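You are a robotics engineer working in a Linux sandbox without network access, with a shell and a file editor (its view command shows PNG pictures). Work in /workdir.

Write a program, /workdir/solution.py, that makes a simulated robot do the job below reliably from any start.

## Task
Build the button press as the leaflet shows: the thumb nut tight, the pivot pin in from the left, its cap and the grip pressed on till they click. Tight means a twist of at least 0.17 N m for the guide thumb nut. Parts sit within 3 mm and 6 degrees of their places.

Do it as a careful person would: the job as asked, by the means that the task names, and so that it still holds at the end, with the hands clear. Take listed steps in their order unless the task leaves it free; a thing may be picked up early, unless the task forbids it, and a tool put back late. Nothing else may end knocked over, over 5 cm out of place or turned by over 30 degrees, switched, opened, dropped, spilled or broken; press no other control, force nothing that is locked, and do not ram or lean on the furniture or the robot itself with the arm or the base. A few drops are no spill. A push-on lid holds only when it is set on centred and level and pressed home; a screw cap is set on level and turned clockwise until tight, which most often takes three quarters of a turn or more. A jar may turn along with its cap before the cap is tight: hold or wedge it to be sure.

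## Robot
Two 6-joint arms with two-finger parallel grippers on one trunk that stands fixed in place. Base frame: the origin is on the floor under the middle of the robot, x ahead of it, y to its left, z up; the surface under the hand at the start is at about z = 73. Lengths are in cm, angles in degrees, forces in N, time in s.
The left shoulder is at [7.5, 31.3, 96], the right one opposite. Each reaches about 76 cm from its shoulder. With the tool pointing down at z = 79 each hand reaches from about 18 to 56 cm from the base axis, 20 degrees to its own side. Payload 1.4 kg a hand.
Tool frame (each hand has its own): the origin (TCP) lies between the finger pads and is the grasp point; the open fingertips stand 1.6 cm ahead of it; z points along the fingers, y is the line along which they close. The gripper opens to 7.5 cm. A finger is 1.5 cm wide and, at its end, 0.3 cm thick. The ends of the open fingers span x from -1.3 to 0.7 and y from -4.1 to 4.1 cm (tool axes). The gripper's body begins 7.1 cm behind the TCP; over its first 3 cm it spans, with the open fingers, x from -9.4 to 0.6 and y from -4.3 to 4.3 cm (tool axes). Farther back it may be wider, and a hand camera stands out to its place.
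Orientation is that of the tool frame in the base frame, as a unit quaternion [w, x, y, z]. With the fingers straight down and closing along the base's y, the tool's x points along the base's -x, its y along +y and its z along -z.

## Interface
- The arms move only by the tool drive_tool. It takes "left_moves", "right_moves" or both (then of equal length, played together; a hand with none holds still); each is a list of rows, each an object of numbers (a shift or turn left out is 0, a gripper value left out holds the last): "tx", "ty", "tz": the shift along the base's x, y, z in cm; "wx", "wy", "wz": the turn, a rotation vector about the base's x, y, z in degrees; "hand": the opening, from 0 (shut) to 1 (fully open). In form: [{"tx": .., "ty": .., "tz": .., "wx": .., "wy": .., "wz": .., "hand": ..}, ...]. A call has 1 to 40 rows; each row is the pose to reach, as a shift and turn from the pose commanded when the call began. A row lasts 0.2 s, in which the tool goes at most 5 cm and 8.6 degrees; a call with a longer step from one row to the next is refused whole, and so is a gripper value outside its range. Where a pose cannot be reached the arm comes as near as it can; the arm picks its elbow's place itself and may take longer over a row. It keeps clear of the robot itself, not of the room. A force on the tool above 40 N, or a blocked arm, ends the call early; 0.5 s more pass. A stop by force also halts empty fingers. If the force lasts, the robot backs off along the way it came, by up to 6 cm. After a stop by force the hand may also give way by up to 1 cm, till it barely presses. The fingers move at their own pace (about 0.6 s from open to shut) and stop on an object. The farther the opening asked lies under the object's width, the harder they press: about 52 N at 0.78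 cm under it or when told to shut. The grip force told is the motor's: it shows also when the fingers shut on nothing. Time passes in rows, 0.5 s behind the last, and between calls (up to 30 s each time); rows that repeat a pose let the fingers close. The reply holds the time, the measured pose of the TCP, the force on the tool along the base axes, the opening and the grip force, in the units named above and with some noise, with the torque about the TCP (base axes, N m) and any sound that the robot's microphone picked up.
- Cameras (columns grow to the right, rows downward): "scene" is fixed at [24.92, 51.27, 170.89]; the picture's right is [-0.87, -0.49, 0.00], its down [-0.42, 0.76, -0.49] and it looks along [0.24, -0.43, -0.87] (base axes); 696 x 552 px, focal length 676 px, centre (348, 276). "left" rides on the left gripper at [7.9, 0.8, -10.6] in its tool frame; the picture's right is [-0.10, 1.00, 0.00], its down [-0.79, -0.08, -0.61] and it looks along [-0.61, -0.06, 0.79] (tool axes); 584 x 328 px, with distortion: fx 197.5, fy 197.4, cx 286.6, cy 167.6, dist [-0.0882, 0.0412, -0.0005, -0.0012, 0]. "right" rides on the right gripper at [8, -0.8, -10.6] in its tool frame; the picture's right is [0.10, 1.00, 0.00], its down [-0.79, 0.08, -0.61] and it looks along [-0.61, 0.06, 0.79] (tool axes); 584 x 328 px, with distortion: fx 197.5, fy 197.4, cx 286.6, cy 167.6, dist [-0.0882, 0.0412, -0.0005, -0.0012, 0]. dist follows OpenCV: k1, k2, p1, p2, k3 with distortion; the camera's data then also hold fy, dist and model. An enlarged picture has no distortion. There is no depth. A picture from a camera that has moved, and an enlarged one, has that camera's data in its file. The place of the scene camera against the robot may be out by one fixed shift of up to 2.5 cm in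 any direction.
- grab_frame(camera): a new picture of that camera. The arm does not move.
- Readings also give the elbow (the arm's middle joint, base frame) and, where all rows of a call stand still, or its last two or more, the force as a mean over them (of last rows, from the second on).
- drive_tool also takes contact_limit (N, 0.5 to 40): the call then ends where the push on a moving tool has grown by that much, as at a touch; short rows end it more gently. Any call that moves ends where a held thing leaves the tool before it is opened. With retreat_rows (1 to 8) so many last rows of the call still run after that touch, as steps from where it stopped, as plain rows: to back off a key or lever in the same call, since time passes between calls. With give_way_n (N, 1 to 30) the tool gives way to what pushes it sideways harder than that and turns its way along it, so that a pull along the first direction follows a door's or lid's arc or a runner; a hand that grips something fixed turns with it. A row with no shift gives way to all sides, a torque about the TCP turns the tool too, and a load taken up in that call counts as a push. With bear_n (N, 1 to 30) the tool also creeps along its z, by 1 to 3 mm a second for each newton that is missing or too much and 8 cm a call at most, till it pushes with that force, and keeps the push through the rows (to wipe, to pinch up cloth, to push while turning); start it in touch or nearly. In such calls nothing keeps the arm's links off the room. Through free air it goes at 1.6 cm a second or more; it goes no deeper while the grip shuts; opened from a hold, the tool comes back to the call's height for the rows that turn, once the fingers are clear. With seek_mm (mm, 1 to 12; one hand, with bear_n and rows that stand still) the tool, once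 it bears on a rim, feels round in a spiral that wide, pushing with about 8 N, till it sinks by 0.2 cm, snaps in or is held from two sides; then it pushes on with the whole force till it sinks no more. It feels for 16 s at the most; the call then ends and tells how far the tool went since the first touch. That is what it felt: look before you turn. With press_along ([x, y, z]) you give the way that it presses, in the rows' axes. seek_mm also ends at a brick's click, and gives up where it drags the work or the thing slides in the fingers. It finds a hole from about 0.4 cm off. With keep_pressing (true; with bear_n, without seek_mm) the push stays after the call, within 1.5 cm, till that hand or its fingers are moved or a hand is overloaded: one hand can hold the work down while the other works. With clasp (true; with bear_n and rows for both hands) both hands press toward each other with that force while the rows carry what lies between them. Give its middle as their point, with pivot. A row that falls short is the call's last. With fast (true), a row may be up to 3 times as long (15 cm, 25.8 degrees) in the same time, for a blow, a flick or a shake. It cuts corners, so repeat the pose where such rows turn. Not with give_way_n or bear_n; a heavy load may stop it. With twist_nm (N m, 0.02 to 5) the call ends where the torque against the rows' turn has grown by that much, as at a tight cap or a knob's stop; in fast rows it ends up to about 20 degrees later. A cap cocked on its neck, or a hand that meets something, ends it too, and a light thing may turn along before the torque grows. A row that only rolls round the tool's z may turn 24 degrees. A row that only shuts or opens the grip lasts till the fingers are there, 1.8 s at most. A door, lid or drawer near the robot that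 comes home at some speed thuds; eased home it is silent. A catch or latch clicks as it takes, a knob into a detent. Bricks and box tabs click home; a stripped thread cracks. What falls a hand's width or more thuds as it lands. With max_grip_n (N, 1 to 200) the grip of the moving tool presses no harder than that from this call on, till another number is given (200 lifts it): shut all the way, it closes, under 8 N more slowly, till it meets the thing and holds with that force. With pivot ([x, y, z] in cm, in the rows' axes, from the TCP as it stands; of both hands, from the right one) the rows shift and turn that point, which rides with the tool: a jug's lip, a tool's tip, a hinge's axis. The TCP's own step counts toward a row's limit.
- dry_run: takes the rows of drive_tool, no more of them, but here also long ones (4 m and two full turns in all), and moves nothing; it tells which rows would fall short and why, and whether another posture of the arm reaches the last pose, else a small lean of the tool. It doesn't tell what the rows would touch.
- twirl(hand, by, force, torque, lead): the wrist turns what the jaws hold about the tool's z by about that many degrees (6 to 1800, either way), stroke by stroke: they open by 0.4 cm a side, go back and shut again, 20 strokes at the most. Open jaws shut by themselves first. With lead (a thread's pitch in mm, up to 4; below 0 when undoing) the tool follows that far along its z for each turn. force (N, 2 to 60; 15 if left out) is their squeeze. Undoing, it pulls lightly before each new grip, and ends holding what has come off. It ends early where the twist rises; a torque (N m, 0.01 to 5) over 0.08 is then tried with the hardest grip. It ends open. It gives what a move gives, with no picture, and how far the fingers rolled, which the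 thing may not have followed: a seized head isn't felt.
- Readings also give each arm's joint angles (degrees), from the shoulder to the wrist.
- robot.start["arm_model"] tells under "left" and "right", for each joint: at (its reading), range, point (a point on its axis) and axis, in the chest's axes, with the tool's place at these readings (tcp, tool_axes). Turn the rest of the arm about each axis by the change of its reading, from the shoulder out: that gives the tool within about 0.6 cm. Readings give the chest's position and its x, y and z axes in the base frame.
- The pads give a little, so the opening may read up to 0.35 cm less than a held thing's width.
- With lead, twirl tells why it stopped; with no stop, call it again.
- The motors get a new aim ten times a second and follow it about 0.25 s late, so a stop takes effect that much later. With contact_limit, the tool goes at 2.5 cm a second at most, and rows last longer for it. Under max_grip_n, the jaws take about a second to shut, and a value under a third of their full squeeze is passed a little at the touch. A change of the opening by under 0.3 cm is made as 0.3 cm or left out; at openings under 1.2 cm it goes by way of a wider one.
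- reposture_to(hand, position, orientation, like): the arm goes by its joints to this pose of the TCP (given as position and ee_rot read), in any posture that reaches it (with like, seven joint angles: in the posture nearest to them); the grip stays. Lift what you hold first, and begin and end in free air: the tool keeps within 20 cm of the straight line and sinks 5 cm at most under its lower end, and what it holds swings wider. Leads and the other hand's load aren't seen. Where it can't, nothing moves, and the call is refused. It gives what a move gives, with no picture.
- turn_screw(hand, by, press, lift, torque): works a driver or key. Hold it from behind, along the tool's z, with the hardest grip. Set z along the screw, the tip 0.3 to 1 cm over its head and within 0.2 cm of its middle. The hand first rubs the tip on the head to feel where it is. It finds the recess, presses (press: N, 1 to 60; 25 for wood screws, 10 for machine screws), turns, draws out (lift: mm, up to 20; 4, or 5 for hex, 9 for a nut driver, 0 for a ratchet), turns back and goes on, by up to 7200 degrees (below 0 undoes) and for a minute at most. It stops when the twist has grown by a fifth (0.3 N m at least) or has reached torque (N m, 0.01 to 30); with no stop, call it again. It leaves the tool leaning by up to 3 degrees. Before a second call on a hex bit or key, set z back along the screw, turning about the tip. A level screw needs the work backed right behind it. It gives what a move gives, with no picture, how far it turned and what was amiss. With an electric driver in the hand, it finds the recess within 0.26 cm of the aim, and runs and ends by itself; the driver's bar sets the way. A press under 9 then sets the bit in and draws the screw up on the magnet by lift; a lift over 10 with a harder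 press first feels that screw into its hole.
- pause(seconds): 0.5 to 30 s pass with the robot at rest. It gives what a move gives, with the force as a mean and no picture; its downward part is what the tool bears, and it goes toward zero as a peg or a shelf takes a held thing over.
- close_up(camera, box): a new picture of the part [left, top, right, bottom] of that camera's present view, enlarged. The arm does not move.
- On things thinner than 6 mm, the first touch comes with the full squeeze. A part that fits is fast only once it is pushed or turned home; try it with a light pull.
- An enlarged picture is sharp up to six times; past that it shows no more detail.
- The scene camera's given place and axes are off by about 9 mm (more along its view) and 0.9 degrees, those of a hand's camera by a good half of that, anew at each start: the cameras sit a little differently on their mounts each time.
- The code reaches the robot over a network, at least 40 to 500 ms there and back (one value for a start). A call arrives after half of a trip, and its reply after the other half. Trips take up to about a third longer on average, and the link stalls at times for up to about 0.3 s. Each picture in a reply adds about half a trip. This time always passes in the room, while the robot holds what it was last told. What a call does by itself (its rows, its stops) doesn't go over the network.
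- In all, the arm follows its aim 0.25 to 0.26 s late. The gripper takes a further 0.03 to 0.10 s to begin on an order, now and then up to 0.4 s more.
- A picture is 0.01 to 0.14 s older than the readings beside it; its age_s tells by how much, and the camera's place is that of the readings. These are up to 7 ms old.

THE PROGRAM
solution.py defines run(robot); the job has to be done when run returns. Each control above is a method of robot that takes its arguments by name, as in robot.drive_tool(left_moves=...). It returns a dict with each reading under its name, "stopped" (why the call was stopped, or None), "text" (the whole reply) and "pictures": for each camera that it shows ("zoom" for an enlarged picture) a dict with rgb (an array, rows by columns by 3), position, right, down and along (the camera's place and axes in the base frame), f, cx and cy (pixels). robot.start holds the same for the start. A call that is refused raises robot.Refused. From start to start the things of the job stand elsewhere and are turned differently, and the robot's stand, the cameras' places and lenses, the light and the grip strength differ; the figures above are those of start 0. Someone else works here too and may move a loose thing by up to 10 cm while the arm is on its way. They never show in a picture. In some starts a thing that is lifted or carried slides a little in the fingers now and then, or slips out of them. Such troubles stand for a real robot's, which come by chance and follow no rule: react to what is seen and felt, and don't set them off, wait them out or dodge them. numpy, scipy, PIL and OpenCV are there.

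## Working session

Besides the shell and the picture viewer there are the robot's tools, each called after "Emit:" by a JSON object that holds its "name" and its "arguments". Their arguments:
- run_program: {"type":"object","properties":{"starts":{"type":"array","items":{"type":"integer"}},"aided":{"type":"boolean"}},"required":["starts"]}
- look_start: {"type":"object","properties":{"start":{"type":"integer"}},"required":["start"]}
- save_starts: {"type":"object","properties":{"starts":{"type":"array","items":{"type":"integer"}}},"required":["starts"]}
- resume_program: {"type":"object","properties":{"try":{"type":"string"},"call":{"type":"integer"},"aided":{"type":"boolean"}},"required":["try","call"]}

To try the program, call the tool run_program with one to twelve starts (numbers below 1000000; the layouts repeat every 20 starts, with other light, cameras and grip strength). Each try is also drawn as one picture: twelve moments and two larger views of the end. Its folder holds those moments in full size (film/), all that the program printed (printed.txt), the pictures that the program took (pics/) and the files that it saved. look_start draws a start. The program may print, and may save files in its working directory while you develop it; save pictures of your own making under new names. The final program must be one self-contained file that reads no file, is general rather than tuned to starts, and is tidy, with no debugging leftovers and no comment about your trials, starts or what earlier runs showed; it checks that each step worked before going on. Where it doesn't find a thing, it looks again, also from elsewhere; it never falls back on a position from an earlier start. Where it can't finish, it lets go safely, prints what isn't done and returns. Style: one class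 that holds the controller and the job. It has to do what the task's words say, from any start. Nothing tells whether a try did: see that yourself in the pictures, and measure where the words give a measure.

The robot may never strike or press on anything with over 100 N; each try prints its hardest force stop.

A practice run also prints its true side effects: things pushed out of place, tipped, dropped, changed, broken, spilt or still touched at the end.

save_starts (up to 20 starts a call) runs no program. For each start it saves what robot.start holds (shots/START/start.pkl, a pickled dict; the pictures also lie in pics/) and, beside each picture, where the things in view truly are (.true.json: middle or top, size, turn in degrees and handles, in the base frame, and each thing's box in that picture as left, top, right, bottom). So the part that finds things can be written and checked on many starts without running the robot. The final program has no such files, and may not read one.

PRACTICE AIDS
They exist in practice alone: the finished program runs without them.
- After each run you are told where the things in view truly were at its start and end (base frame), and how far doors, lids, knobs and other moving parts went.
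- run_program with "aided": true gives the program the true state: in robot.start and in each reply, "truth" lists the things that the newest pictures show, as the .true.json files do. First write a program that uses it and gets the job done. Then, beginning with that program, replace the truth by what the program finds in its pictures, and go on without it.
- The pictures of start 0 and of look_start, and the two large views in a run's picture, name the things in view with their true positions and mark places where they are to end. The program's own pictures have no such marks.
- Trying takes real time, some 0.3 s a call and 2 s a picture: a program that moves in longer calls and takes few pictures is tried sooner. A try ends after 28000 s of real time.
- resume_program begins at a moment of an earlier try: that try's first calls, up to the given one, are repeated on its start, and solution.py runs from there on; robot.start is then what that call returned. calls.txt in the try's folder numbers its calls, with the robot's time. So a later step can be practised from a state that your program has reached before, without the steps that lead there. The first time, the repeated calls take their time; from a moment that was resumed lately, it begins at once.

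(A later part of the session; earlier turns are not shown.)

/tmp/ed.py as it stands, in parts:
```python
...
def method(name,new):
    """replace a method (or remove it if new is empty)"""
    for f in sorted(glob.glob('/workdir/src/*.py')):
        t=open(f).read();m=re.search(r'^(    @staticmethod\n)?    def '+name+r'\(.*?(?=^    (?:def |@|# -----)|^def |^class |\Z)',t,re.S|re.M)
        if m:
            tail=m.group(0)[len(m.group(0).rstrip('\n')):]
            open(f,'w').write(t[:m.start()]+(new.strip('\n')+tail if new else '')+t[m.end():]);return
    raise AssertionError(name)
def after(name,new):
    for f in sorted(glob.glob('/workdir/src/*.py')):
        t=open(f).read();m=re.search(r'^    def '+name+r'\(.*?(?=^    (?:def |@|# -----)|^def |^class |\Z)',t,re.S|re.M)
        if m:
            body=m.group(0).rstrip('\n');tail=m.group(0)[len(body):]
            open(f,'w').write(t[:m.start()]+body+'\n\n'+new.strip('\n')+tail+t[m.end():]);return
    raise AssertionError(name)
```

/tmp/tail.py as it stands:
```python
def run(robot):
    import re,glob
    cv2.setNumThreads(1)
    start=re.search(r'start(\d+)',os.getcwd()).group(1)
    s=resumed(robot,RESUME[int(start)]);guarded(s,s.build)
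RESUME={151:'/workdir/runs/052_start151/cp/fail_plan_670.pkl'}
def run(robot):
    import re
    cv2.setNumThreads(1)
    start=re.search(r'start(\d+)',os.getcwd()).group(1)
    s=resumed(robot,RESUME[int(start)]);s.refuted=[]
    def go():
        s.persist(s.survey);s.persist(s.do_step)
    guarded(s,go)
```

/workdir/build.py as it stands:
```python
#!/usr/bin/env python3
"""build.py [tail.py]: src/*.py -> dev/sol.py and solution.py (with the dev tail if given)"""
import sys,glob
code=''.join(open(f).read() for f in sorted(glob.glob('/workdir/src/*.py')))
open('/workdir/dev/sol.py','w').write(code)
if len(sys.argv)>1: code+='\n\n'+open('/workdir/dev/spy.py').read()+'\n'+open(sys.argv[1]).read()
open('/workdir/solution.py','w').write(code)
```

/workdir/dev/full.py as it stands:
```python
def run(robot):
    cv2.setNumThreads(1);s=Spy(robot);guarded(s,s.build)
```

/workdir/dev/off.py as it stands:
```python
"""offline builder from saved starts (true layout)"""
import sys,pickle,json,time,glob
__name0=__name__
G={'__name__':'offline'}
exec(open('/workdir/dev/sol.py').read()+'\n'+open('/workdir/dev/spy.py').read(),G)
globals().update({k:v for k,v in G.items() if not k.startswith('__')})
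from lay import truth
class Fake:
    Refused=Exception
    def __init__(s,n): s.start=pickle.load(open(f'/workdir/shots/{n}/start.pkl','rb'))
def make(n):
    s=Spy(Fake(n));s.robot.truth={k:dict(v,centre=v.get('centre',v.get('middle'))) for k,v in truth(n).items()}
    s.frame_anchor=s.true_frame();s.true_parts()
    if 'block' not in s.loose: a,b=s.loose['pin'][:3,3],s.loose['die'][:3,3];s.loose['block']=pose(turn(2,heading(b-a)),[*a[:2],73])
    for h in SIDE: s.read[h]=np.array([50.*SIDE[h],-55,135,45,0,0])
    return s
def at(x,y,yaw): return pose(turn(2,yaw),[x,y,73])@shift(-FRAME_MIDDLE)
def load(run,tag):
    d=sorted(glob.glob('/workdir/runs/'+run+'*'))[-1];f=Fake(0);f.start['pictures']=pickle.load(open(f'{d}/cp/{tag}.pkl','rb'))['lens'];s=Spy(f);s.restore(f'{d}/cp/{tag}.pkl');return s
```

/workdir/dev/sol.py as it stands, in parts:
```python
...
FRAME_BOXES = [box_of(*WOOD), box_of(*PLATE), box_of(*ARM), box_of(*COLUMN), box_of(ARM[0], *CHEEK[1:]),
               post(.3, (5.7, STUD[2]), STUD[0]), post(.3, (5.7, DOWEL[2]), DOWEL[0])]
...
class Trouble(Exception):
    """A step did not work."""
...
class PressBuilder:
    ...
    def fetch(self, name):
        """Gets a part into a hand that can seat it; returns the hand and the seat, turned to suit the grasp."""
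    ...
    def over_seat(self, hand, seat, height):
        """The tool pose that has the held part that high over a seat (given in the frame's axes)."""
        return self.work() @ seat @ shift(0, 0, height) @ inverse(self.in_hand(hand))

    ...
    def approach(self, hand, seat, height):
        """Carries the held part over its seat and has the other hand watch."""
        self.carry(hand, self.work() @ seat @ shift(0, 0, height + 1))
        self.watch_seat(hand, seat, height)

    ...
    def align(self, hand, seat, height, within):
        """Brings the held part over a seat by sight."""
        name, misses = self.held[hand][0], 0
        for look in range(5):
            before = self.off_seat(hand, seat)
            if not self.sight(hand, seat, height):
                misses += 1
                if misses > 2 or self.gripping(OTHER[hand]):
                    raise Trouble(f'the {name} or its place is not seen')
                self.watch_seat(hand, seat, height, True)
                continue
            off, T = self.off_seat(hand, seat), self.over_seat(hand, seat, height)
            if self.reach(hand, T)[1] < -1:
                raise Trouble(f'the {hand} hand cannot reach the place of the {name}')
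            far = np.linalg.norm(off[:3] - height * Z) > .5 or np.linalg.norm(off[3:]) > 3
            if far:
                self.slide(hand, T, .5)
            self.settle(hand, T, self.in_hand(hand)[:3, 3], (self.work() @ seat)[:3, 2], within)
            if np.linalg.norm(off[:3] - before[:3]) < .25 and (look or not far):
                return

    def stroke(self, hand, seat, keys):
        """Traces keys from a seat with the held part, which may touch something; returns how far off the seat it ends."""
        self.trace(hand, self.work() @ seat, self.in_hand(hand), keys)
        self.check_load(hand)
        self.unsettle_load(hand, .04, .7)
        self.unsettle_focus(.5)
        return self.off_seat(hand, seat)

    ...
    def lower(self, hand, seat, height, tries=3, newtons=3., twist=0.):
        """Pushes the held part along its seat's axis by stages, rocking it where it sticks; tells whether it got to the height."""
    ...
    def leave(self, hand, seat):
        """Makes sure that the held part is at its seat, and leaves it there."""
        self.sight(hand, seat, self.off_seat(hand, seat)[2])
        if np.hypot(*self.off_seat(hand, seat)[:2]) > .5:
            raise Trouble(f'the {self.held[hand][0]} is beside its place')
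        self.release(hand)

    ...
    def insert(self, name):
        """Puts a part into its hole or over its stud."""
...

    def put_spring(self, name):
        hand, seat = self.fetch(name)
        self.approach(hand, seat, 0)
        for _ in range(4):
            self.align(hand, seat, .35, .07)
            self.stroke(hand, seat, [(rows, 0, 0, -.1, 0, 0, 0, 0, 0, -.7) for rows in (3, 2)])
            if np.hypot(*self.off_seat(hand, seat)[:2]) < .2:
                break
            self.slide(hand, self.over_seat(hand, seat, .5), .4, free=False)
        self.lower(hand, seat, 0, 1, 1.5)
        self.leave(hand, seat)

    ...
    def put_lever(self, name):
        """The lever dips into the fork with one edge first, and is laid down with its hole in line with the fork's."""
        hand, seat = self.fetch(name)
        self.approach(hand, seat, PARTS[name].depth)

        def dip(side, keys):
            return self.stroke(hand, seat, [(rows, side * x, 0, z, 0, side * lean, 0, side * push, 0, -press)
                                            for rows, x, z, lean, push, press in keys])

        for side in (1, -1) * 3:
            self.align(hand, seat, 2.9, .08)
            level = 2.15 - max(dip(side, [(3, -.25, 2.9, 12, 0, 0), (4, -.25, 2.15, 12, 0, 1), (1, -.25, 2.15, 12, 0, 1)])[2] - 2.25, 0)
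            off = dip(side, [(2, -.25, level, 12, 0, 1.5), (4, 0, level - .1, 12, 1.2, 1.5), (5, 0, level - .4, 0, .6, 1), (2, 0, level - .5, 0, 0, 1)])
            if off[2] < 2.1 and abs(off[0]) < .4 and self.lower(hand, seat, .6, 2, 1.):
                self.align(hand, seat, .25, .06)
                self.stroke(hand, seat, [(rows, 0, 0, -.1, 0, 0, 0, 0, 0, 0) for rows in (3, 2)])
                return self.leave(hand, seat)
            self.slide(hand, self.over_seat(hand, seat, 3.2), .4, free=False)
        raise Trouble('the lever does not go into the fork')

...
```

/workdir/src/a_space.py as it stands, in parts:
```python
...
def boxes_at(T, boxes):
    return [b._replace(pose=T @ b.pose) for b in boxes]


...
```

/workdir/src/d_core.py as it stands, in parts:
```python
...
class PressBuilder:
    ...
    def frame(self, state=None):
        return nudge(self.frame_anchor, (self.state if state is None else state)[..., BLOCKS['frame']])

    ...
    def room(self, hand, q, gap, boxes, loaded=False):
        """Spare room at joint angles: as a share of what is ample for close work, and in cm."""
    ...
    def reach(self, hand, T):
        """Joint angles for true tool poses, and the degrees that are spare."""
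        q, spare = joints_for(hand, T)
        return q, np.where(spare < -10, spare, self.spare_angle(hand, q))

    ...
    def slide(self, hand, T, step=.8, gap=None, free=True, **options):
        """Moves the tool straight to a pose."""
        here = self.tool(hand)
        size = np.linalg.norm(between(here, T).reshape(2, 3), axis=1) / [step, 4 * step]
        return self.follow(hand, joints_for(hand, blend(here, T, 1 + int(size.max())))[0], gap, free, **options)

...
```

```bash
cd /workdir; python - <<'E'
import sys
sys.path.insert(0,'/workdir/dev'); from ed import *
after('lower','''
    def lay(self, hand, seat, within, newtons):
        """Lays the held part on its seat; if it drifts aside as it comes down, it is lifted and aimed against that."""
        aim = np.zeros(2)
        for attempt in range(5):
            if attempt:
                self.slide(hand, self.over_seat(hand, seat, .5), .4, free=False)
            self.align(hand, seat, .3, .06)
            off = self.stroke(hand, seat, [(rows, *aim, -.1, 0, 0, 0, 0, 0, -newtons) for rows in (3, 2)])
            if np.hypot(*off[:2]) < within + .02 * attempt and off[2] < .3:
                return
            aim -= .5 * np.clip(off[:2], -.3, .3)
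''')
method('put_spring','''
    def put_spring(self, name):
        hand, seat = self.fetch(name)
        self.approach(hand, seat, 0)
        self.lay(hand, seat, .2, .7)
        self.lower(hand, seat, 0, 1, 1.5)
        self.leave(hand, seat)
''')
sub("""                self.align(hand, seat, .25, .06)
                self.stroke(hand, seat, [(rows, 0, 0, -.1, 0, 0, 0, 0, 0, 0) for rows in (3, 2)])
                return self.leave(hand, seat)
""","""                self.lay(hand, seat, .14, 0)
                return self.leave(hand, seat)
""")
sub("""            if self.reach(hand, T)[1] < -1:
                raise Trouble(f'the {hand} hand cannot reach the place of the {name}')
""","""            q, spare = self.reach(hand, T)
            if spare < -1 or self.room(hand, q, self.gap[hand], boxes_at(self.frame(), FRAME_BOXES))[1] < -.8:
                raise Trouble(f'the {hand} hand cannot reach the place of the {name}')
""")
E
grep -h "put_spring" runs/05[25]_*/log.txt | cut -c1-110 | head -40; grep -h "put_lever" runs/055_start176/log.txt runs/052_start110/log.txt | cut -c1-130
```

```text
   #665 put_spring [ 0.01 -0.02  0.26] -> [-0.02  0.01 -0.09 -0.13 -0.25  0.07] lag [-0.3 -1.   0.1 -1.3] [ 0.
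   #634 put_spring [0.02 0.06 0.32] -> [-0.02 -0.1   0.02  0.05 -0.22 -0.05] lag [-0.4 -1.1  0.1 -1.4] [0.6 0.
   #571 put_spring [-0.06  0.15  0.5 ] -> [-0.03  0.06  0.06  0.03  0.14 -0.04] lag [-0.5 -0.7 -0.6 -0.7] [0.3
   #520 put_spring [0.05 0.01 0.32] -> [-0.01 -0.01  0.09 -0.09 -0.24 -0.13] lag [-0.7 -0.8 -0.1 -1.2] [ 0.2  
   #438 put_spring [0.03 0.01 0.33] -> [ 0.07  0.09  0.08  0.39 -0.36  0.2 ] lag [-0.6 -0.4 -0.9  0.2] [0.6 1.
   #1630 put_spring [-0.   -0.01  0.36] -> [ 0.16  0.16  0.06  0.12 -0.22  0.22] lag [-1.  -0.5 -0.1 -0.9] [0.
   #1640 put_spring [ 0.17 -0.01  0.57] -> [ 0.05  0.04  0.12  0.2  -0.4   0.08] lag [-1.  -0.5 -0.1 -0.7] [0.
   #590 put_spring [-0.26 -0.12  0.45] -> [ 0.1   0.18 -0.03  0.15 -0.09  0.21] lag [-0.6 -1.6 -0.2 -1. ] [0.3
   #607 put_spring [-0.12  0.04  0.11] -> [-0.1   0.    0.08 -0.08  0.14 -0.19] lag [-0.6 -1.5 -0.4 -0.9] [0.3
   #595 put_spring [ 0.   -0.    0.21] -> [0.06 0.08 0.03 0.38 0.06 0.1 ] lag [-0.4 -0.5 -0.3 -0.7] [0.4 0.8 0
   #627 put_spring [-0.01 -0.03  0.29] -> [-0.05  0.07 -0.12  0.01  0.12  0.01] lag [-0.4 -0.8 -0.5 -0.8] [0.4
   #727 put_spring [-0.06 -0.01  0.34] -> [-0.11  0.06 -0.04 -0.08 -0.01  0.31] lag [-0.4 -1.  -0.2 -1.2] [0.3
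   #426 put_spring [0.15 0.04 0.29] -> [ 0.14  0.05 -0.02  0.14 -0.16 -0.13] lag [-0.6 -1.1 -0.2 -1.1] [0.4 0.
   #576 put_spring [-0.07  0.08  0.25] -> [ 0.23  0.03 -0.09  0.23 -0.04 -0.5 ] lag [-0.8 -1.2 -0.3 -1.1] [0.3
   #586 put_spring [ 0.07 -0.22  0.13] -> [ 0.11  0.08  0.07  0.26  0.11 -0.06] lag [-0.7 -1.5 -0.3 -1.1] [0.5
   #645 put_spring [ 0.06 -0.02  0.31] -> [ 0.13 -0.15  0.11  0.11 -0.28  0.01] lag [-0.4 -0.5  0.  -1. ] [0.6
   #655 put_spring [-0.01  0.04  0.05] -> [ 0.13  0.01  0.09 -0.29 -0.1  -0.03] lag [-0.4 -1.3  0.  -1. ] [0.6
   #814 put_spring [0.01 0.05 0.39] -> [ 0.05 -0.04 -0.07 -0.1  -0.2  -0.17] lag [-0.5 -0.6 -0.8 -0.7] [0.7 0.
   #709 put_spring [-0.06 -0.14  0.41] -> [ 0.1  -0.14 -0.11 -0.03 -0.13 -0.06] lag [-0.3 -1.1 -0.1 -1.4] [ 0.
   #463 put_spring [-0.08 -0.04  0.3 ] -> [-0.   -0.03 -0.04  0.11  0.04 -0.18] lag [-0.4 -1.1 -0.1 -0.9] [0.6
   #908 put_spring [0.24 0.35 0.35] -> [-0.07 -0.04  0.04 -0.19  0.18  0.05] lag [-1.2 -1.4  0.2 -1.4] [-0.1  
   #568 put_spring [-0.06 -0.    0.36] -> [ 0.07  0.15  0.13  0.29 -0.48  0.3 ] lag [-0.2 -0.6 -0.2 -1. ] [0.7
   #881 put_spring [-0.06 -0.    0.37] -> [ 0.05 -0.03  0.02  0.06 -0.07  0.25] lag [-0.6 -0.8 -0.  -0.8] [0.4
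   #655 put_spring [-0.08 -0.08  0.33] -> [ 0.02 -0.02  0.2  -0.38 -0.06  0.22] lag [-0.3 -1.  -0.2 -0.9] [0.6
   #746 put_spring [-0.1  -0.01  0.18] -> [-0.17  0.02 -0.02 -0.06  0.36  0.2 ] lag [-0.7 -0.7 -1.  -0.6] [0.2
   #510 put_spring [ 0.04 -0.16  0.38] -> [ 0.23 -0.12  0.06  0.24 -0.66  0.01] lag [-0.4 -0.5 -0.9 -0.9] [0.6
   #520 put_spring [-0.27  0.05  0.08] -> [ 0.04  0.    0.16  0.15 -0.49  0.08] lag [-0.4 -0.8 -0.9 -0.7] [0.6
   #529 put_spring [-0.03  0.04  0.38] -> [ 0.06  0.04  0.    0.03 -0.1  -0.09] lag [-0.8 -0.5 -0.7 -0.5] [0.5
   #720 put_lever [0.09 0.08 0.03] -> [-0.02  0.02  0.41  0.5   0.02 -0.13] lag [-0.5 -1.6  0.  -0.5] [0.5 1.1 0.7 0.3]
   #806 put_lever [ 0.07 -0.01  0.32] -> [-0.04  0.17  0.43  0.58  0.16  0.01] lag [-0.4 -2.2  0.1 -1.3] [0.4 0.4 1.3 0.2]
```

```bash
cd /workdir; python build.py dev/full.py; python -c "import ast;ast.parse(open('solution.py').read())"; cp -r src /tmp/src_059
```

```text
(no output)
```

Emit:
{"name": "run_program", "arguments": {"starts": [168,160,164,181,182,183,185,186,187,189,193,194], "aided": true}}

```text
start 168: the program ran to its end; ended at 1748 s after 1003 calls; force stops 0; side effects: none; picture: runs/059_start168/film.png
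truly, at the start (base frame, cm): press frame middle [53.9, 0.5, 85.1], turned -90.0 degrees; lower die middle [53.8, 25.8, 76.4], turned -57.0 degrees; guide bush middle [68.0, 18.2, 74.8], turned 65.0 degrees; return spring middle [33.0, 36.1, 74.2], turned -37.0 degrees; press ram middle [43.0, 35.0, 78.0], turned 120.0 degrees; press lever middle [34.7, -15.4, 74.0], turned 28.0 degrees; pivot pin middle [50.9, 30.4, 77.0], turned -57.0 degrees; edge guide middle [55.4, -22.5, 74.1], turned -77.0 degrees; pivot cap middle [61.3, -16.2, 73.8], turned 31.0 degrees; lever grip middle [42.0, -30.2, 74.4], turned 123.0 degrees; guide thumb nut middle [45.2, -18.1, 73.9], turned -73.0 degrees; die block middle [50.9, 30.4, 74.6], turned -57.0 degrees; torn waist middle [39.0, -71.0, 74.7], turned -90.0 degrees; new waist middle [50.0, -71.0, 74.7], turned -90.0 degrees
truly, at the end (base frame, cm): press frame middle [45.6, -8.7, 85.1], turned -89.0 degrees; lower die middle [41.4, -7.0, 78.9], turned -101.0 degrees; guide bush middle [41.3, -7.0, 89.5], turned 34.0 degrees; return spring middle [41.2, -6.9, 92.5], turned -95.0 degrees; press ram middle [41.3, -7.0, 89.7], turned 61.0 degrees; press lever middle [39.4, -7.0, 95.7], turned -89.0 degrees; pivot pin middle [46.9, -6.9, 95.7], turned 1.0 degrees; edge guide middle [41.4, -13.3, 79.8], turned -90.0 degrees; pivot cap middle [47.0, -9.8, 95.7], turned 1.0 degrees; lever grip middle [30.4, -7.2, 95.6], turned -91.0 degrees; guide thumb nut middle [41.5, -13.6, 80.2], turned 22.0 degrees
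The press is built.

start 160: the program ran to its end; ended at 1877 s after 948 calls; force stops 0; side effects: none; picture: runs/059_start160/film.png
truly, at the start (base frame, cm): press frame middle [53.7, 4.1, 85.1], turned -170.0 degrees; lower die middle [50.7, 23.6, 76.4], turned -101.0 degrees; guide bush middle [65.9, 26.4, 74.8], turned -135.0 degrees; return spring middle [32.4, 13.0, 74.2], turned -112.0 degrees; press ram middle [35.1, 36.2, 78.0], turned 2.0 degrees; press lever middle [40.7, -22.8, 74.0], turned -1.0 degrees; pivot pin middle [51.8, 29.0, 77.0], turned -101.0 degrees; edge guide middle [58.5, -18.9, 74.1], turned -127.0 degrees; pivot cap middle [46.7, -23.6, 73.8], turned -147.0 degrees; lever grip middle [43.1, -39.2, 74.4], turned 68.0 degrees; guide thumb nut middle [49.5, -29.1, 73.9], turned 0.0 degrees; torn waist middle [39.0, -71.0, 74.7], turned -90.0 degrees; die block middle [51.8, 29.0, 74.6], turned -101.0 degrees; new waist middle [50.0, -71.0, 74.7], turned -90.0 degrees
truly, at the end (base frame, cm): press frame middle [46.7, -5.2, 85.1], turned -80.0 degrees; lower die middle [42.2, -4.2, 78.9], turned -141.0 degrees; guide bush middle [42.2, -4.2, 89.5], turned -153.0 degrees; return spring middle [42.0, -4.2, 92.5], turned -152.0 degrees; press ram middle [42.1, -4.2, 89.7], turned -78.0 degrees; press lever middle [40.3, -4.5, 95.7], turned -80.0 degrees; edge guide middle [43.3, -10.4, 79.8], turned -80.0 degrees; pivot cap middle [48.2, -6.0, 95.7], turned -170.0 degrees; lever grip middle [31.4, -6.1, 95.6], turned 128.0 degrees; guide thumb nut middle [43.4, -10.7, 80.2], turned 21.0 degrees
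Trying again, as the guide slipped out of the right hand
The press is built.

start 164: the program ran to its end; ended at 1695 s after 952 calls; force stops 0; side effects: none; picture: runs/059_start164/film.png
truly, at the start (base frame, cm): press frame middle [52.7, -7.7, 85.1], turned 168.0 degrees; lower die middle [55.6, 12.5, 76.4], turned -73.0 degrees; guide bush middle [37.9, 23.2, 74.8], turned -123.0 degrees; return spring middle [35.0, 4.1, 74.2], turned -68.0 degrees; press ram middle [67.5, 24.3, 78.0], turned -103.0 degrees; press lever middle [36.9, -27.3, 74.0], turned 2.0 degrees; pivot pin middle [53.9, 17.8, 77.0], turned -73.0 degrees; edge guide middle [72.0, -46.7, 74.1], turned 36.0 degrees; pivot cap middle [54.9, -26.8, 73.8], turned 25.0 degrees; lever grip middle [58.3, -35.4, 74.4], turned -27.0 degrees; guide thumb nut middle [45.7, -26.8, 73.9], turned -115.0 degrees
truly, at the end (base frame, cm): press frame middle [47.1, -9.3, 85.1], turned -87.0 degrees; lower die middle [42.7, -7.7, 78.9], turned 64.0 degrees; guide bush middle [42.7, -7.7, 89.5], turned -126.0 degrees; return spring middle [42.7, -7.6, 92.5], turned -117.0 degrees; press ram middle [42.7, -7.7, 89.7], turned -135.0 degrees; press lever middle [40.7, -7.8, 95.7], turned -87.0 degrees; pivot pin middle [48.3, -7.3, 95.7], turned 3.0 degrees; edge guide middle [43.0, -14.0, 79.8], turned -87.0 degrees; pivot cap middle [48.4, -10.2, 95.7], turned 3.0 degrees; lever grip middle [31.8, -8.3, 95.6], turned 99.0 degrees; guide thumb nut middle [43.1, -14.3, 80.2], turned -95.0 degrees
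The press is built.

start 181: the program ran to its end; ended at 1919 s after 1003 calls; force stops 0; side effects: none; picture: runs/059_start181/film.png
truly, at the start (base frame, cm): press frame middle [51.7, -5.7, 85.1], turned -13.0 degrees; lower die middle [53.2, 13.9, 76.4], turned -87.0 degrees; guide bush middle [45.1, 13.9, 74.8], turned -98.0 degrees; return spring middle [61.7, 10.2, 74.2], turned 133.0 degrees; press ram middle [41.1, 29.5, 78.0], turned -163.0 degrees; press lever middle [35.7, -30.1, 74.0], turned 11.0 degrees; pivot pin middle [53.0, 19.4, 77.0], turned -87.0 degrees; edge guide middle [73.7, -26.5, 74.1], turned -77.0 degrees; pivot cap middle [52.7, -29.3, 73.8], turned 89.0 degrees; lever grip middle [46.2, -32.4, 74.4], turned 27.0 degrees; guide thumb nut middle [61.5, -23.9, 73.9], turned -149.0 degrees; pink coat button middle [61.2, 53.2, 74.2], turned 146.0 degrees; blue coat button middle [61.3, 57.5, 74.2], turned -82.0 degrees
truly, at the end (base frame, cm): press frame middle [48.0, -7.2, 85.1], turned -82.0 degrees; lower die middle [43.6, -6.0, 78.9], turned 32.0 degrees; guide bush middle [43.5, -6.0, 89.5], turned -133.0 degrees; return spring middle [43.5, -6.0, 92.5], turned 129.0 degrees; press ram middle [43.5, -6.0, 89.7], turned 151.0 degrees; press lever middle [41.6, -6.1, 95.7], turned -84.0 degrees; pivot pin middle [49.1, -5.1, 95.7], turned 8.0 degrees; edge guide middle [44.4, -12.2, 79.8], turned -83.0 degrees; pivot cap middle [49.5, -8.0, 95.7], turned 8.0 degrees; lever grip middle [32.5, -7.1, 95.6], turned -87.0 degrees; guide thumb nut middle [44.5, -12.6, 80.2], turned -93.0 degrees
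Trying again, as no free way for the left hand
Trying again, as no free way for the left hand
Trying again, as no free way for the left hand
Trying again, as no free way for the left hand
Trying again, as no free way for the left hand
Stopped, as no free way for the left hand
Not done: grip

start 182: the program ran to its end; ended at 1466 s after 836 calls; force stops 0; side effects: none; picture: runs/059_start182/film.png
truly, at the start (base frame, cm): press frame middle [55.3, -4.8, 85.1], turned -90.0 degrees; lower die middle [60.2, 15.4, 76.4], turned -63.0 degrees; guide bush middle [36.0, 6.5, 74.8], turned -124.0 degrees; return spring middle [46.9, 12.0, 74.2], turned -127.0 degrees; press ram middle [37.9, 29.9, 78.0], turned -144.0 degrees; press lever middle [43.3, -29.5, 74.0], turned 17.0 degrees; pivot pin middle [57.7, 20.2, 77.0], turned -63.0 degrees; edge guide middle [33.1, -31.0, 74.1], turned 118.0 degrees; pivot cap middle [65.2, -19.9, 73.8], turned -95.0 degrees; lever grip middle [56.0, -34.9, 74.4], turned 178.0 degrees; guide thumb nut middle [50.7, -23.4, 73.9], turned -113.0 degrees; die block middle [57.7, 20.2, 74.6], turned -63.0 degrees; torn waist middle [39.0, -76.0, 74.7], turned -90.0 degrees; new waist middle [50.0, -76.0, 74.7], turned -90.0 degrees
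truly, at the end (base frame, cm): press frame middle [47.1, -4.8, 85.1], turned -85.0 degrees; lower die middle [42.7, -3.4, 78.9], turned 67.0 degrees; guide bush middle [42.6, -3.4, 89.5], turned 164.0 degrees; return spring middle [42.7, -3.4, 92.5], turned -114.0 degrees; press ram middle [42.6, -3.4, 89.7], turned 176.0 degrees; press lever middle [40.7, -3.7, 95.7], turned -84.0 degrees; pivot pin middle [48.2, -2.8, 95.7], turned 5.0 degrees; edge guide middle [43.3, -9.7, 79.8], turned -85.0 degrees; pivot cap middle [48.5, -5.8, 95.7], turned -175.0 degrees; lever grip middle [31.7, -4.6, 95.6], turned -86.0 degrees; guide thumb nut middle [43.3, -10.0, 80.2], turned -103.0 degrees
The press is built.

start 183: the program ran to its end; ended at 1620 s after 851 calls; force stops 0; side effects: none; picture: runs/059_start183/film.png
truly, at the start (base frame, cm): press frame middle [49.3, -12.7, 85.1], turned -87.0 degrees; lower die middle [45.3, 7.1, 76.4], turned -87.0 degrees; guide bush middle [34.0, 21.4, 74.8], turned -100.0 degrees; return spring middle [29.9, -4.2, 74.2], turned 41.0 degrees; press ram middle [52.9, 21.7, 78.0], turned 144.0 degrees; press lever middle [34.8, -25.6, 74.0], turned -2.0 degrees; pivot pin middle [45.1, 12.6, 77.0], turned -87.0 degrees; edge guide middle [39.9, -54.3, 74.1], turned -12.0 degrees; lever grip middle [56.9, -38.7, 74.4], turned 19.0 degrees; guide thumb nut middle [32.7, -42.9, 73.9], turned -13.0 degrees; pink coat button middle [56.2, 48.2, 74.2], turned 146.0 degrees; blue coat button middle [56.3, 52.5, 74.2], turned -82.0 degrees; black coat button middle [60.5, 48.1, 74.2], turned 12.0 degrees; die block middle [45.1, 12.6, 74.6], turned -87.0 degrees; teal coat button middle [60.3,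 52.4, 74.2], turned -28.0 degrees; shallow button tray middle [60.5, 52.5, 73.8], turned -90.0 degrees
truly, at the end (base frame, cm): press frame middle [49.3, -12.7, 85.1], turned -87.0 degrees; lower die middle [45.0, -11.2, 78.9], turned 26.0 degrees; guide bush middle [45.0, -11.2, 89.5], turned -142.0 degrees; return spring middle [44.9, -11.1, 92.5], turned -3.0 degrees; press ram middle [44.9, -11.2, 89.7], turned 107.0 degrees; press lever middle [43.0, -11.4, 95.7], turned -87.0 degrees; pivot pin middle [50.5, -10.7, 95.7], turned 3.0 degrees; edge guide middle [45.2, -17.5, 79.8], turned -87.0 degrees; pivot cap middle [50.7, -13.7, 95.7], turned 3.0 degrees; lever grip middle [34.0, -11.9, 95.6], turned 118.0 degrees; guide thumb nut middle [45.3, -17.8, 80.2], turned 33.0 degrees
The press is built.

start 185: the program ran to its end; ended at 1562 s after 921 calls; force stops 0; side effects: none; picture: runs/059_start185/film.png
truly, at the start (base frame, cm): press frame middle [63.6, -10.0, 85.1], turned -15.0 degrees; lower die middle [61.2, 9.7, 76.4], turned -84.0 degrees; guide bush middle [33.8, 4.1, 74.8], turned -1.0 degrees; return spring middle [36.3, 32.0, 74.2], turned 33.0 degrees; press ram middle [46.9, 33.1, 78.0], turned -10.0 degrees; press lever middle [42.7, -19.4, 74.0], turned -5.0 degrees; pivot pin middle [60.6, 15.1, 77.0], turned -84.0 degrees; edge guide middle [52.9, -29.7, 74.1], turned -59.0 degrees; pivot cap middle [35.1, -29.2, 73.8], turned 150.0 degrees; lever grip middle [38.6, -41.7, 74.4], turned -132.0 degrees; guide thumb nut middle [43.2, -34.5, 73.9], turned -172.0 degrees; die block middle [60.6, 15.1, 74.6], turned -84.0 degrees
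truly, at the end (base frame, cm): press frame middle [47.0, -10.2, 85.1], turned -84.0 degrees; lower die middle [42.6, -8.8, 78.9], turned -128.0 degrees; guide bush middle [42.5, -8.8, 89.5], turned -43.0 degrees; return spring middle [42.4, -8.8, 92.5], turned -6.0 degrees; press ram middle [42.5, -8.8, 89.7], turned -64.0 degrees; press lever middle [40.6, -9.0, 95.7], turned -84.0 degrees; pivot pin middle [48.1, -8.2, 95.7], turned 6.0 degrees; edge guide middle [43.2, -15.1, 79.8], turned -84.0 degrees; pivot cap middle [48.4, -11.1, 95.7], turned 6.0 degrees; lever grip middle [31.6, -9.9, 95.6], turned 97.0 degrees; guide thumb nut middle [43.2, -15.4, 80.2], turned -145.0 degrees
The press is built.

start 186: the program ran to its end; ended at 2059 s after 1067 calls; force stops 0; side effects: none; picture: runs/059_start186/film.png
truly, at the start (base frame, cm): press frame middle [59.2, -26.2, 85.1], turned -12.0 degrees; lower die middle [55.7, 4.3, 76.4], turned -79.0 degrees; guide bush middle [41.4, 5.5, 74.8], turned 66.0 degrees; return spring middle [28.6, -5.5, 74.2], turned 37.0 degrees; press ram middle [46.2, 13.4, 78.0], turned 60.0 degrees; press lever middle [35.6, -31.1, 74.0], turned 3.0 degrees; pivot pin middle [54.7, 9.7, 77.0], turned -79.0 degrees; edge guide middle [66.3, -48.2, 74.1], turned -58.0 degrees; pivot cap middle [41.0, -17.9, 73.8], turned -30.0 degrees; lever grip middle [37.1, -48.1, 74.4], turned -71.0 degrees; guide thumb nut middle [52.3, -43.8, 73.9], turned 140.0 degrees; pink coat button middle [56.2, 43.2, 74.2], turned 146.0 degrees; blue coat button middle [56.3, 47.5, 74.2], turned -82.0 degrees; black coat button middle [60.5, 43.1, 74.2], turned 12.0 degrees; teal coat button middle [60.3, 47.4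, 74.2], turned -28.0 degrees; shallow button tray middle [60.5, 47.5, 73.8], turned -90.0 degrees
truly, at the end (base frame, cm): press frame middle [47.6, -14.2, 85.1], turned -87.0 degrees; lower die middle [43.2, -12.7, 78.9], turned -76.0 degrees; guide bush middle [43.2, -12.7, 89.5], turned 18.0 degrees; return spring middle [43.1, -12.6, 92.5], turned -12.0 degrees; press ram middle [43.1, -12.7, 89.7], turned 33.0 degrees; press lever middle [41.2, -12.7, 95.7], turned -87.0 degrees; pivot pin middle [48.8, -12.3, 95.7], turned -177.0 degrees; edge guide middle [43.5, -19.0, 79.8], turned -87.0 degrees; pivot cap middle [48.9, -15.2, 95.7], turned -177.0 degrees; lever grip middle [32.3, -13.2, 95.6], turned -88.0 degrees; guide thumb nut middle [43.6, -19.3, 80.2], turned 175.0 degrees
The press is built.

start 187: the program ran to its end; ended at 1383 s after 1286 calls; force stops 0; side effects: press die on the floor; picture: runs/059_start187/film.png
truly, at the start (base frame, cm): press frame middle [62.1, -14.6, 85.1], turned -94.0 degrees; lower die middle [44.4, 2.3, 76.4], turned -109.0 degrees; guide bush middle [41.7, 24.5, 74.8], turned 120.0 degrees; return spring middle [43.9, -10.9, 74.2], turned -163.0 degrees; press ram middle [55.9, 24.8, 78.0], turned 96.0 degrees; press lever middle [43.7, -34.9, 74.0], turned 4.0 degrees; pivot pin middle [46.3, 7.5, 77.0], turned -109.0 degrees; edge guide middle [67.7, -38.6, 74.1], turned -23.0 degrees; pivot cap middle [45.4, -21.1, 73.8], turned 81.0 degrees; lever grip middle [55.1, -44.2, 74.4], turned 36.0 degrees; guide thumb nut middle [54.9, -32.3, 73.9], turned -132.0 degrees; die block middle [46.3, 7.5, 74.6], turned -109.0 degrees; torn waist middle [44.0, -81.0, 74.7], turned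 -90.0 degrees
truly, at the end (base frame, cm): 
Trying again, as the die slipped out of the right hand
Trying again, as the die is nowhere to be seen
Trying again, as the die is nowhere to be seen
Trying again, as the die is nowhere to be seen
Trying again, as the die is nowhere to be seen
Stopped, as the die is nowhere to be seen
Not done: die, guide, nut, bush, spring, ram, lever, pin, cap, grip

start 189: the program ran to its end; ended at 1876 s after 1076 calls; force stops 0; side effects: none; picture: runs/059_start189/film.png
truly, at the start (base frame, cm): press frame middle [62.0, -15.2, 85.1], turned -19.0 degrees; lower die middle [51.5, 6.7, 76.4], turned -73.0 degrees; guide bush middle [36.7, 31.6, 74.8], turned -108.0 degrees; return spring middle [37.0, 15.2, 74.2], turned -69.0 degrees; press ram middle [32.7, 25.1, 78.0], turned -40.0 degrees; press lever middle [37.0, -31.6, 74.0], turned -13.0 degrees; pivot pin middle [49.8, 12.0, 77.0], turned -73.0 degrees; edge guide middle [61.1, -42.3, 74.1], turned -95.0 degrees; pivot cap middle [44.8, -9.8, 73.8], turned 96.0 degrees; lever grip middle [53.1, -51.1, 74.4], turned 3.0 degrees; guide thumb nut middle [56.3, -33.6, 73.9], turned 155.0 degrees; die block middle [49.8, 12.0, 74.6], turned -73.0 degrees; torn waist middle [39.0, -81.0, 74.7], turned -90.0 degrees
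truly, at the end (base frame, cm): press frame middle [47.3, -11.6, 85.1], turned -87.0 degrees; lower die middle [42.9, -10.1, 78.9], turned 70.0 degrees; guide bush middle [42.9, -10.1, 89.5], turned -95.0 degrees; return spring middle [42.9, -10.1, 92.5], turned -179.0 degrees; press ram middle [42.9, -10.1, 89.7], turned -72.0 degrees; press lever middle [41.0, -10.2, 95.7], turned -88.0 degrees; pivot pin middle [48.5, -9.7, 95.7], turned 3.0 degrees; edge guide middle [43.2, -16.4, 79.8], turned -87.0 degrees; pivot cap middle [48.7, -12.6, 95.7], turned -177.0 degrees; lever grip middle [32.0, -10.5, 95.6], turned 97.0 degrees; guide thumb nut middle [43.3, -16.7, 80.2], turned -166.0 degrees
Trying again, as the guide slipped out of the right hand
The press is built.

start 193: the program ran to its end; ended at 1693 s after 1063 calls; force stops 0; side effects: none; picture: runs/059_start193/film.png
truly, at the start (base frame, cm): press frame middle [66.9, -31.0, 85.1], turned -81.0 degrees; lower die middle [51.6, 8.4, 76.4], turned -67.0 degrees; guide bush middle [36.2, 33.5, 74.8], turned -135.0 degrees; return spring middle [37.9, 28.0, 74.2], turned -30.0 degrees; press ram middle [44.1, 28.5, 78.0], turned 171.0 degrees; press lever middle [38.0, -26.7, 74.0], turned -1.0 degrees; pivot pin middle [49.5, 13.5, 77.0], turned -67.0 degrees; edge guide middle [38.3, -5.3, 74.1], turned -66.0 degrees; pivot cap middle [43.6, -33.0, 73.8], turned 122.0 degrees; lever grip middle [44.2, -42.3, 74.4], turned 168.0 degrees; guide thumb nut middle [29.7, -38.6, 73.9], turned 57.0 degrees; die block middle [49.5, 13.5, 74.6], turned -67.0 degrees
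truly, at the end (base frame, cm): press frame middle [47.8, -9.2, 85.1], turned -80.0 degrees; lower die middle [43.3, -8.2, 78.9], turned 59.0 degrees; guide bush middle [43.3, -8.2, 89.5], turned -170.0 degrees; return spring middle [43.2, -8.1, 92.5], turned -43.0 degrees; press ram middle [43.2, -8.2, 89.7], turned 127.0 degrees; press lever middle [41.3, -8.6, 95.7], turned 101.0 degrees; pivot pin middle [48.7, -7.1, 95.7], turned 10.0 degrees; edge guide middle [44.4, -14.5, 79.8], turned -79.0 degrees; pivot cap middle [49.3, -10.0, 95.7], turned 10.0 degrees; lever grip middle [32.5, -10.3, 95.6], turned -80.0 degrees; guide thumb nut middle [44.5, -14.7, 80.2], turned 111.0 degrees
Trying again, as the lever slipped out of the right hand
The press is built.

start 194: the program ran to its end; ended at 1619 s after 1017 calls; force stops 0; side effects: none; picture: runs/059_start194/film.png
truly, at the start (base frame, cm): press frame middle [39.9, -15.8, 85.1], turned 90.0 degrees; lower die middle [56.9, 1.6, 76.4], turned -69.0 degrees; guide bush middle [30.8, 3.9, 74.8], turned 50.0 degrees; return spring middle [58.7, -20.1, 74.2], turned -87.0 degrees; press ram middle [46.0, 15.4, 78.0], turned 76.0 degrees; press lever middle [32.2, -38.7, 74.0], turned -23.0 degrees; pivot pin middle [54.9, 6.8, 77.0], turned -69.0 degrees; edge guide middle [42.8, -52.5, 74.1], turned 37.0 degrees; pivot cap middle [44.7, -32.0, 73.8], turned 20.0 degrees; lever grip middle [58.6, -60.3, 74.4], turned 104.0 degrees; guide thumb nut middle [61.8, -33.5, 73.9], turned 48.0 degrees; die block middle [54.9, 6.8, 74.6], turned -69.0 degrees
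truly, at the end (base frame, cm): press frame middle [45.6, -15.2, 85.1], turned -90.0 degrees; lower die middle [41.3, -13.5, 78.9], turned 78.0 degrees; guide bush middle [41.3, -13.5, 89.5], turned 2.0 degrees; return spring middle [41.2, -13.6, 92.5], turned -100.0 degrees; press ram middle [41.3, -13.5, 89.7], turned 54.0 degrees; press lever middle [39.3, -13.5, 95.7], turned -90.0 degrees; pivot pin middle [46.9, -13.3, 95.7], turned 0.0 degrees; edge guide middle [41.3, -19.7, 79.8], turned -89.0 degrees; pivot cap middle [46.9, -16.3, 95.7], turned 0.0 degrees; lever grip middle [30.3, -13.6, 95.6], turned 90.0 degrees; guide thumb nut middle [41.3, -20.1, 80.2], turned 98.0 degrees
The press is built.
```

```bash
cd /workdir; ls runs | tail -13; grep -n "TROUBLE\|forget\|leant on\|stopped\| ! " runs/059_start181/log.txt | grep -v "hardest press" | cut -c1-220 | tail -30; echo; tail -60 runs/059_start181/log.txt | cut -c1-220
```

```text
058_start160
059_start160
059_start164
059_start168
059_start181
059_start182
059_start183
059_start185
059_start186
059_start187
059_start189
059_start193
059_start194
39:   ! #110 drive_tool stopped in row 7 (right hand): the arm was blocked; the commanded pose is now the measured one ['stopped in row 7 (right hand): the arm was blocked; the commanded pose is now the measured one']
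209:   ! #435 drive_tool stopped in row 3 (right hand): the torque grew by the amount asked; the commanded pose is now the measured one ['stopped in row 3 (right hand): the torque grew by the amount asked; the commanded 
210:   ! #438 drive_tool stopped in row 4 (right hand): the torque grew by the amount asked; the commanded pose is now the measured one ['stopped in row 4 (right hand): the torque grew by the amount asked; the commanded 
211:   ! #441 drive_tool stopped in row 3 (right hand): the torque grew by the amount asked; the commanded pose is now the measured one ['stopped in row 3 (right hand): the torque grew by the amount asked; the commanded 
546:   ! #921 drive_tool None ['heard: snap']
598:[#987 t=1842 real=3021 cpu=232] snap_grip TROUBLE no free way for the left hand
599:[#987 t=1842 real=3021 cpu=232] TROUBLE grip no free way for the left hand
609:[#991 t=1854 real=3059 cpu=245] see_seated TROUBLE no free way for the left hand
610:[#991 t=1854 real=3059 cpu=245] TROUBLE grip no free way for the left hand
619:[#994 t=1854 real=3080 cpu=258] see_seated TROUBLE no free way for the left hand
620:[#994 t=1854 real=3080 cpu=258] TROUBLE grip no free way for the left hand
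629:[#997 t=1854 real=3102 cpu=272] see_seated TROUBLE no free way for the left hand
630:[#997 t=1854 real=3102 cpu=272] TROUBLE grip no free way for the left hand
639:[#1000 t=1854 real=3125 cpu=286] see_seated TROUBLE no free way for the left hand
640:[#1000 t=1854 real=3125 cpu=286] TROUBLE grip no free way for the left hand
649:[#1003 t=1854 real=3144 cpu=297] see_seated TROUBLE no free way for the left hand
650:[#1003 t=1854 real=3144 cpu=297] TROUBLE grip no free way for the left hand

   v449 right frame ok 0.63 [ 0.05  0.04 -0.    0.   -0.   -0.14]
   ! #986 drive_tool stopped in row 9 (left hand): the arm was blocked (forearm on the robot's body); the commanded pose is now the measured one ['the left forearm leant on something, up to 69 N', 'hardest press of base,
   ! #987 reposture_to None ['the left forearm leant on something, up to 24 N', 'hardest press of base, trunk or arm so far: 69 N']
[#987 t=1842 real=3021 cpu=232] CHECKPOINT fail_travel_987 call 987
[#987 t=1842 real=3021 cpu=232] snap_grip TROUBLE no free way for the left hand
[#987 t=1842 real=3021 cpu=232] TROUBLE grip no free way for the left hand
[#987 t=1842 real=3021 cpu=232] recover [Trouble('no free way for the left hand')] None
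[#987 t=1842 real=3024 cpu=235] CHECKPOINT fail_travel_987 call 987
   ! #988 drive_tool None ['hardest press of base, trunk or arm so far: 69 N']
[#988 t=1854 real=3049 cpu=239] CHECKPOINT fail_travel_988 call 988
   v450 scene frame ok 0.79 [ 0.19  0.18  0.01  0.   -0.   -0.4 ]
   v452 block loose 0.86 [-0.02  0.01 -0.11]
[#991 t=1854 real=3055 cpu=241] survey 3 pics; sought [] errors {'block': 2.4} frame [ 46.86  -9.4  -85.51] ([48.0, -7.2], -82.0, 0)
[#991 t=1854 real=3055 cpu=241] STEP grip
[#991 t=1854 real=3059 cpu=245] CHECKPOINT fail_travel_991 call 991
[#991 t=1854 real=3059 cpu=245] see_seated TROUBLE no free way for the left hand
[#991 t=1854 real=3059 cpu=245] TROUBLE grip no free way for the left hand
[#991 t=1854 real=3059 cpu=245] recover [Trouble('no free way for the left hand')] None
[#991 t=1854 real=3062 cpu=249] CHECKPOINT fail_travel_991 call 991
[#991 t=1854 real=3066 cpu=253] CHECKPOINT fail_travel_991 call 991
   v453 scene frame ok 0.80 [ 0.01  0.    0.    0.   -0.   -0.01]
   v455 block loose 0.86 [ 0.   -0.   -0.11]
[#994 t=1854 real=3077 cpu=255] survey 3 pics; sought [] errors {'block': 2.4} frame [ 46.86  -9.41 -85.53] ([48.0, -7.2], -82.0, 0)
[#994 t=1854 real=3077 cpu=255] STEP grip
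[#994 t=1854 real=3080 cpu=258] CHECKPOINT fail_travel_994 call 994
[#994 t=1854 real=3080 cpu=258] see_seated TROUBLE no free way for the left hand
[#994 t=1854 real=3080 cpu=258] TROUBLE grip no free way for the left hand
[#994 t=1854 real=3080 cpu=258] recover [Trouble('no free way for the left hand')] None
[#994 t=1854 real=3085 cpu=262] CHECKPOINT fail_travel_994 call 994
[#994 t=1854 real=3089 cpu=266] CHECKPOINT fail_travel_994 call 994
   v456 scene frame ok 0.80 [ 0.    0.    0.    0.   -0.   -0.01]
   v458 block loose 0.86 [ 0.   -0.   -0.11]
[#997 t=1854 real=3099 cpu=269] survey 3 pics; sought [] errors {'block': 2.4} frame [ 46.86  -9.41 -85.53] ([48.0, -7.2], -82.0, 0)
[#997 t=1854 real=3099 cpu=269] STEP grip
[#997 t=1854 real=3102 cpu=272] CHECKPOINT fail_travel_997 call 997
[#997 t=1854 real=3102 cpu=272] see_seated TROUBLE no free way for the left hand
[#997 t=1854 real=3102 cpu=272] TROUBLE grip no free way for the left hand
[#997 t=1854 real=3102 cpu=272] recover [Trouble('no free way for the left hand')] None
[#997 t=1854 real=3106 cpu=276] CHECKPOINT fail_travel_997 call 997
[#997 t=1854 real=3110 cpu=280] CHECKPOINT fail_travel_997 call 997
   v459 scene frame ok 0.80 [ 0.  0.  0.  0. -0. -0.]
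   v461 block loose 0.86 [ 0.   -0.   -0.11]
[#1000 t=1854 real=3121 cpu=282] survey 3 pics; sought [] errors {'block': 2.4} frame [ 46.86  -9.41 -85.53] ([48.0, -7.2], -82.0, 0)
[#1000 t=1854 real=3121 cpu=282] STEP grip
[#1000 t=1854 real=3125 cpu=286] CHECKPOINT fail_travel_1000 call 1000
[#1000 t=1854 real=3125 cpu=286] see_seated TROUBLE no free way for the left hand
[#1000 t=1854 real=3125 cpu=286] TROUBLE grip no free way for the left hand
[#1000 t=1854 real=3125 cpu=286] recover [Trouble('no free way for the left hand')] None
[#1000 t=1854 real=3128 cpu=289] CHECKPOINT fail_travel_1000 call 1000
[#1000 t=1854 real=3131 cpu=292] CHECKPOINT fail_travel_1000 call 1000
   v462 scene frame ok 0.80 [ 0.  0.  0.  0. -0. -0.]
   v464 block loose 0.86 [ 0.   -0.   -0.11]
[#1003 t=1854 real=3141 cpu=294] survey 3 pics; sought [] errors {'block': 2.4} frame [ 46.87  -9.42 -85.54] ([48.0, -7.2], -82.0, 0)
[#1003 t=1854 real=3141 cpu=294] STEP grip
[#1003 t=1854 real=3144 cpu=297] CHECKPOINT fail_travel_1003 call 1003
[#1003 t=1854 real=3144 cpu=297] see_seated TROUBLE no free way for the left hand
[#1003 t=1854 real=3144 cpu=297] TROUBLE grip no free way for the left hand
[#1003 t=1854 real=3146 cpu=299] CHECKPOINT fail_travel_1003 call 1003
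[#1003 t=1854 real=3149 cpu=302] CHECKPOINT fail_travel_1003 call 1003
[#1003 t=1854 real=3149 cpu=302] END
```

```bash
cd /workdir; n=$(grep -n "STEP die" runs/059_start187/log.txt | head -1 | cut -d: -f1); sed -n "$n,$((n+60))p" runs/059_start187/log.txt | cut -c1-240; cat /tmp/slips.py
```

```text
[#226 t=335 real=731 cpu=118] STEP die
[#226 t=335 real=731 cpu=118] plan die right 35 w 2.4 skew 0 cost 1.6 None
   v145 die loose 0.72 [ 0.1  -0.16  0.43]
   settle in 3
   v146 die loose 0.76 [-0.11  0.15 -0.02]
   settle in 3
   v147 right held True 0.69 [ 0.01 -0.    0.06] [ 0.38 -0.45 -0.09]
[#240 t=360 real=748 cpu=119] take right die True gap 2.27 [ 55.  60.  68.  49. -35.  96.]
   ! #242 drive_tool stopped in row 40 (right hand): the held thing left the tool; the commanded pose is now the measured one ['heard: thud, thud', 'stopped in row 40 (right hand): the held thing left the tool; the commanded pose is now the
   ! #243 reposture_to None ['heard: thud, thud']
[#243 t=379 real=771 cpu=120] forget ['die'] None
[#243 t=379 real=771 cpu=120] CHECKPOINT fail_travel_243 call 243
[#243 t=379 real=771 cpu=120] TROUBLE die the die slipped out of the right hand
[#243 t=379 real=771 cpu=120] recover [Lost('the die slipped out of the right hand')] None
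   v148 scene frame ok 0.66 [ 0.01  0.    0.01  0.02 -0.   -0.01]
   v150 block loose 0.86 [-0.01 -0.05 -0.02]
   v151 pin loose 0.72 [-0.01 -0.04  0.01]
   v152 ram loose 0.82 [ 0.01  0.01 -0.02]
   v153 grip loose 0.71 [ 0.01 -0.   -0.  ]
   v154 bush loose 0.82 [ 0.01  0.   -0.  ]
   v155 nut loose 0.77 [ 0.01 -0.    0.03]
   v156 guide loose 0.54 [ 0.01  0.   -0.15]
   v157 lever loose 0.70 [ 0.01 -0.   -0.  ]
   v158 cap loose 0.61 [ 0.01 -0.   -0.01]
   v159 spring loose 0.66 [ 0.01 -0.01 -0.01]
[#321 t=451 real=917 cpu=157] refute ['die'] None
[#321 t=451 real=917 cpu=157] inspect_loose ['die'] None
[#449 t=572 real=1145 cpu=219] recover [Trouble('the die is nowhere to be seen')] None
   v340 scene frame ok 0.66 [ 0.01  0.    0.01  0.01 -0.   -0.  ]
   v342 block loose 0.86 [ 0.01 -0.   -0.02]
   v343 pin loose 0.71 [0.01 0.   0.01]
   v344 ram loose 0.82 [ 0.01  0.   -0.02]
   v345 grip loose 0.70 [ 0.01  0.   -0.01]
   v346 bush loose 0.82 [0.01 0.   0.  ]
   v347 nut loose 0.77 [ 0.01 -0.    0.03]
   v348 guide loose 0.56 [ 0.02  0.01 -0.19]
   v349 lever loose 0.69 [ 0.01 -0.   -0.  ]
   v350 cap loose 0.61 [ 0.01 -0.   -0.01]
   v351 spring loose 0.64 [ 0.    0.06 -0.02]
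[#552 t=680 real=1360 cpu=285] refute ['die'] None
[#552 t=680 real=1360 cpu=285] inspect_loose ['die'] None
[#632 t=762 real=1523 cpu=330] recover [Trouble('the die is nowhere to be seen')] None
   v511 scene frame ok 0.66 [ 0.    0.    0.01  0.01 -0.   -0.  ]
   v513 block loose 0.86 [ 0.01  0.   -0.02]
   v514 pin loose 0.71 [0.01 0.   0.01]
   v515 ram loose 0.82 [ 0.01  0.   -0.02]
   v516 grip loose 0.69 [ 0.01  0.   -0.03]
   v517 bush loose 0.82 [0.01 0.   0.  ]
   v518 nut loose 0.78 [0.01 0.   0.03]
   v519 guide loose 0.56 [-0.   -0.01 -0.15]
   v520 lever loose 0.70 [ 0.01 -0.   -0.  ]
   v521 cap loose 0.62 [ 0.01 -0.   -0.01]
   v522 spring loose 0.65 [ 0.01 -0.05 -0.01]
[#737 t=874 real=1750 cpu=398] refute ['die'] None
[#737 t=874 real=1750 cpu=398] inspect_loose ['die'] None
[#767 t=906 real=1814 cpu=419] refute ['die'] None
[#767 t=906 real=1814 cpu=419] inspect_loose ['die'] None
[#852 t=974 real=1957 cpu=460] recover [Trouble('the die is nowhere to be seen')] None
   v718 scene frame ok 0.66 [ 0.    0.    0.01  0.01 -0.    0.  ]
   v720 block loose 0.86 [ 0.01  0.   -0.02]
   v721 pin loose 0.71 [0.01 0.   0.01]
import sys,os,re;sys.path.insert(0,'/workdir/dev')
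from off import *
seen=set()
for d in sorted(glob.glob('/workdir/runs/0[3-9]*_start*')):
    if not os.path.exists(d+'/log.txt'): continue
    L=open(d+'/log.txt').read().splitlines();last=None
    for i,l in enumerate(L):
        m=re.match(r'\[#(\d+) t=(\d+).*?\] take (\w+) (\w+) True',l)
        if m: last=m
        m=re.match(r'\[#(\d+) t=(\d+).*?\] recover \[Lost\(.the (\w+) slipped',l)
        if m and last:
            name=m[3];rest='\n'.join(L[i:]);ok=bool(re.search(r'take \w+ '+name+' True',rest));f=f'{d}/cp/fail_travel_{m[1]}.pkl';p=''
            if os.path.exists(f):
                p=pickle.load(open(f,'rb'))['last_seen'];p=(p[name]-[0,0,73]).round().astype(int) if isinstance(p,dict) and name in p else ''
            print(os.path.basename(d).replace('start',''),name,'dt',int(m[2])-int(last[2]),p,'retaken' if ok else 'LOST')
```

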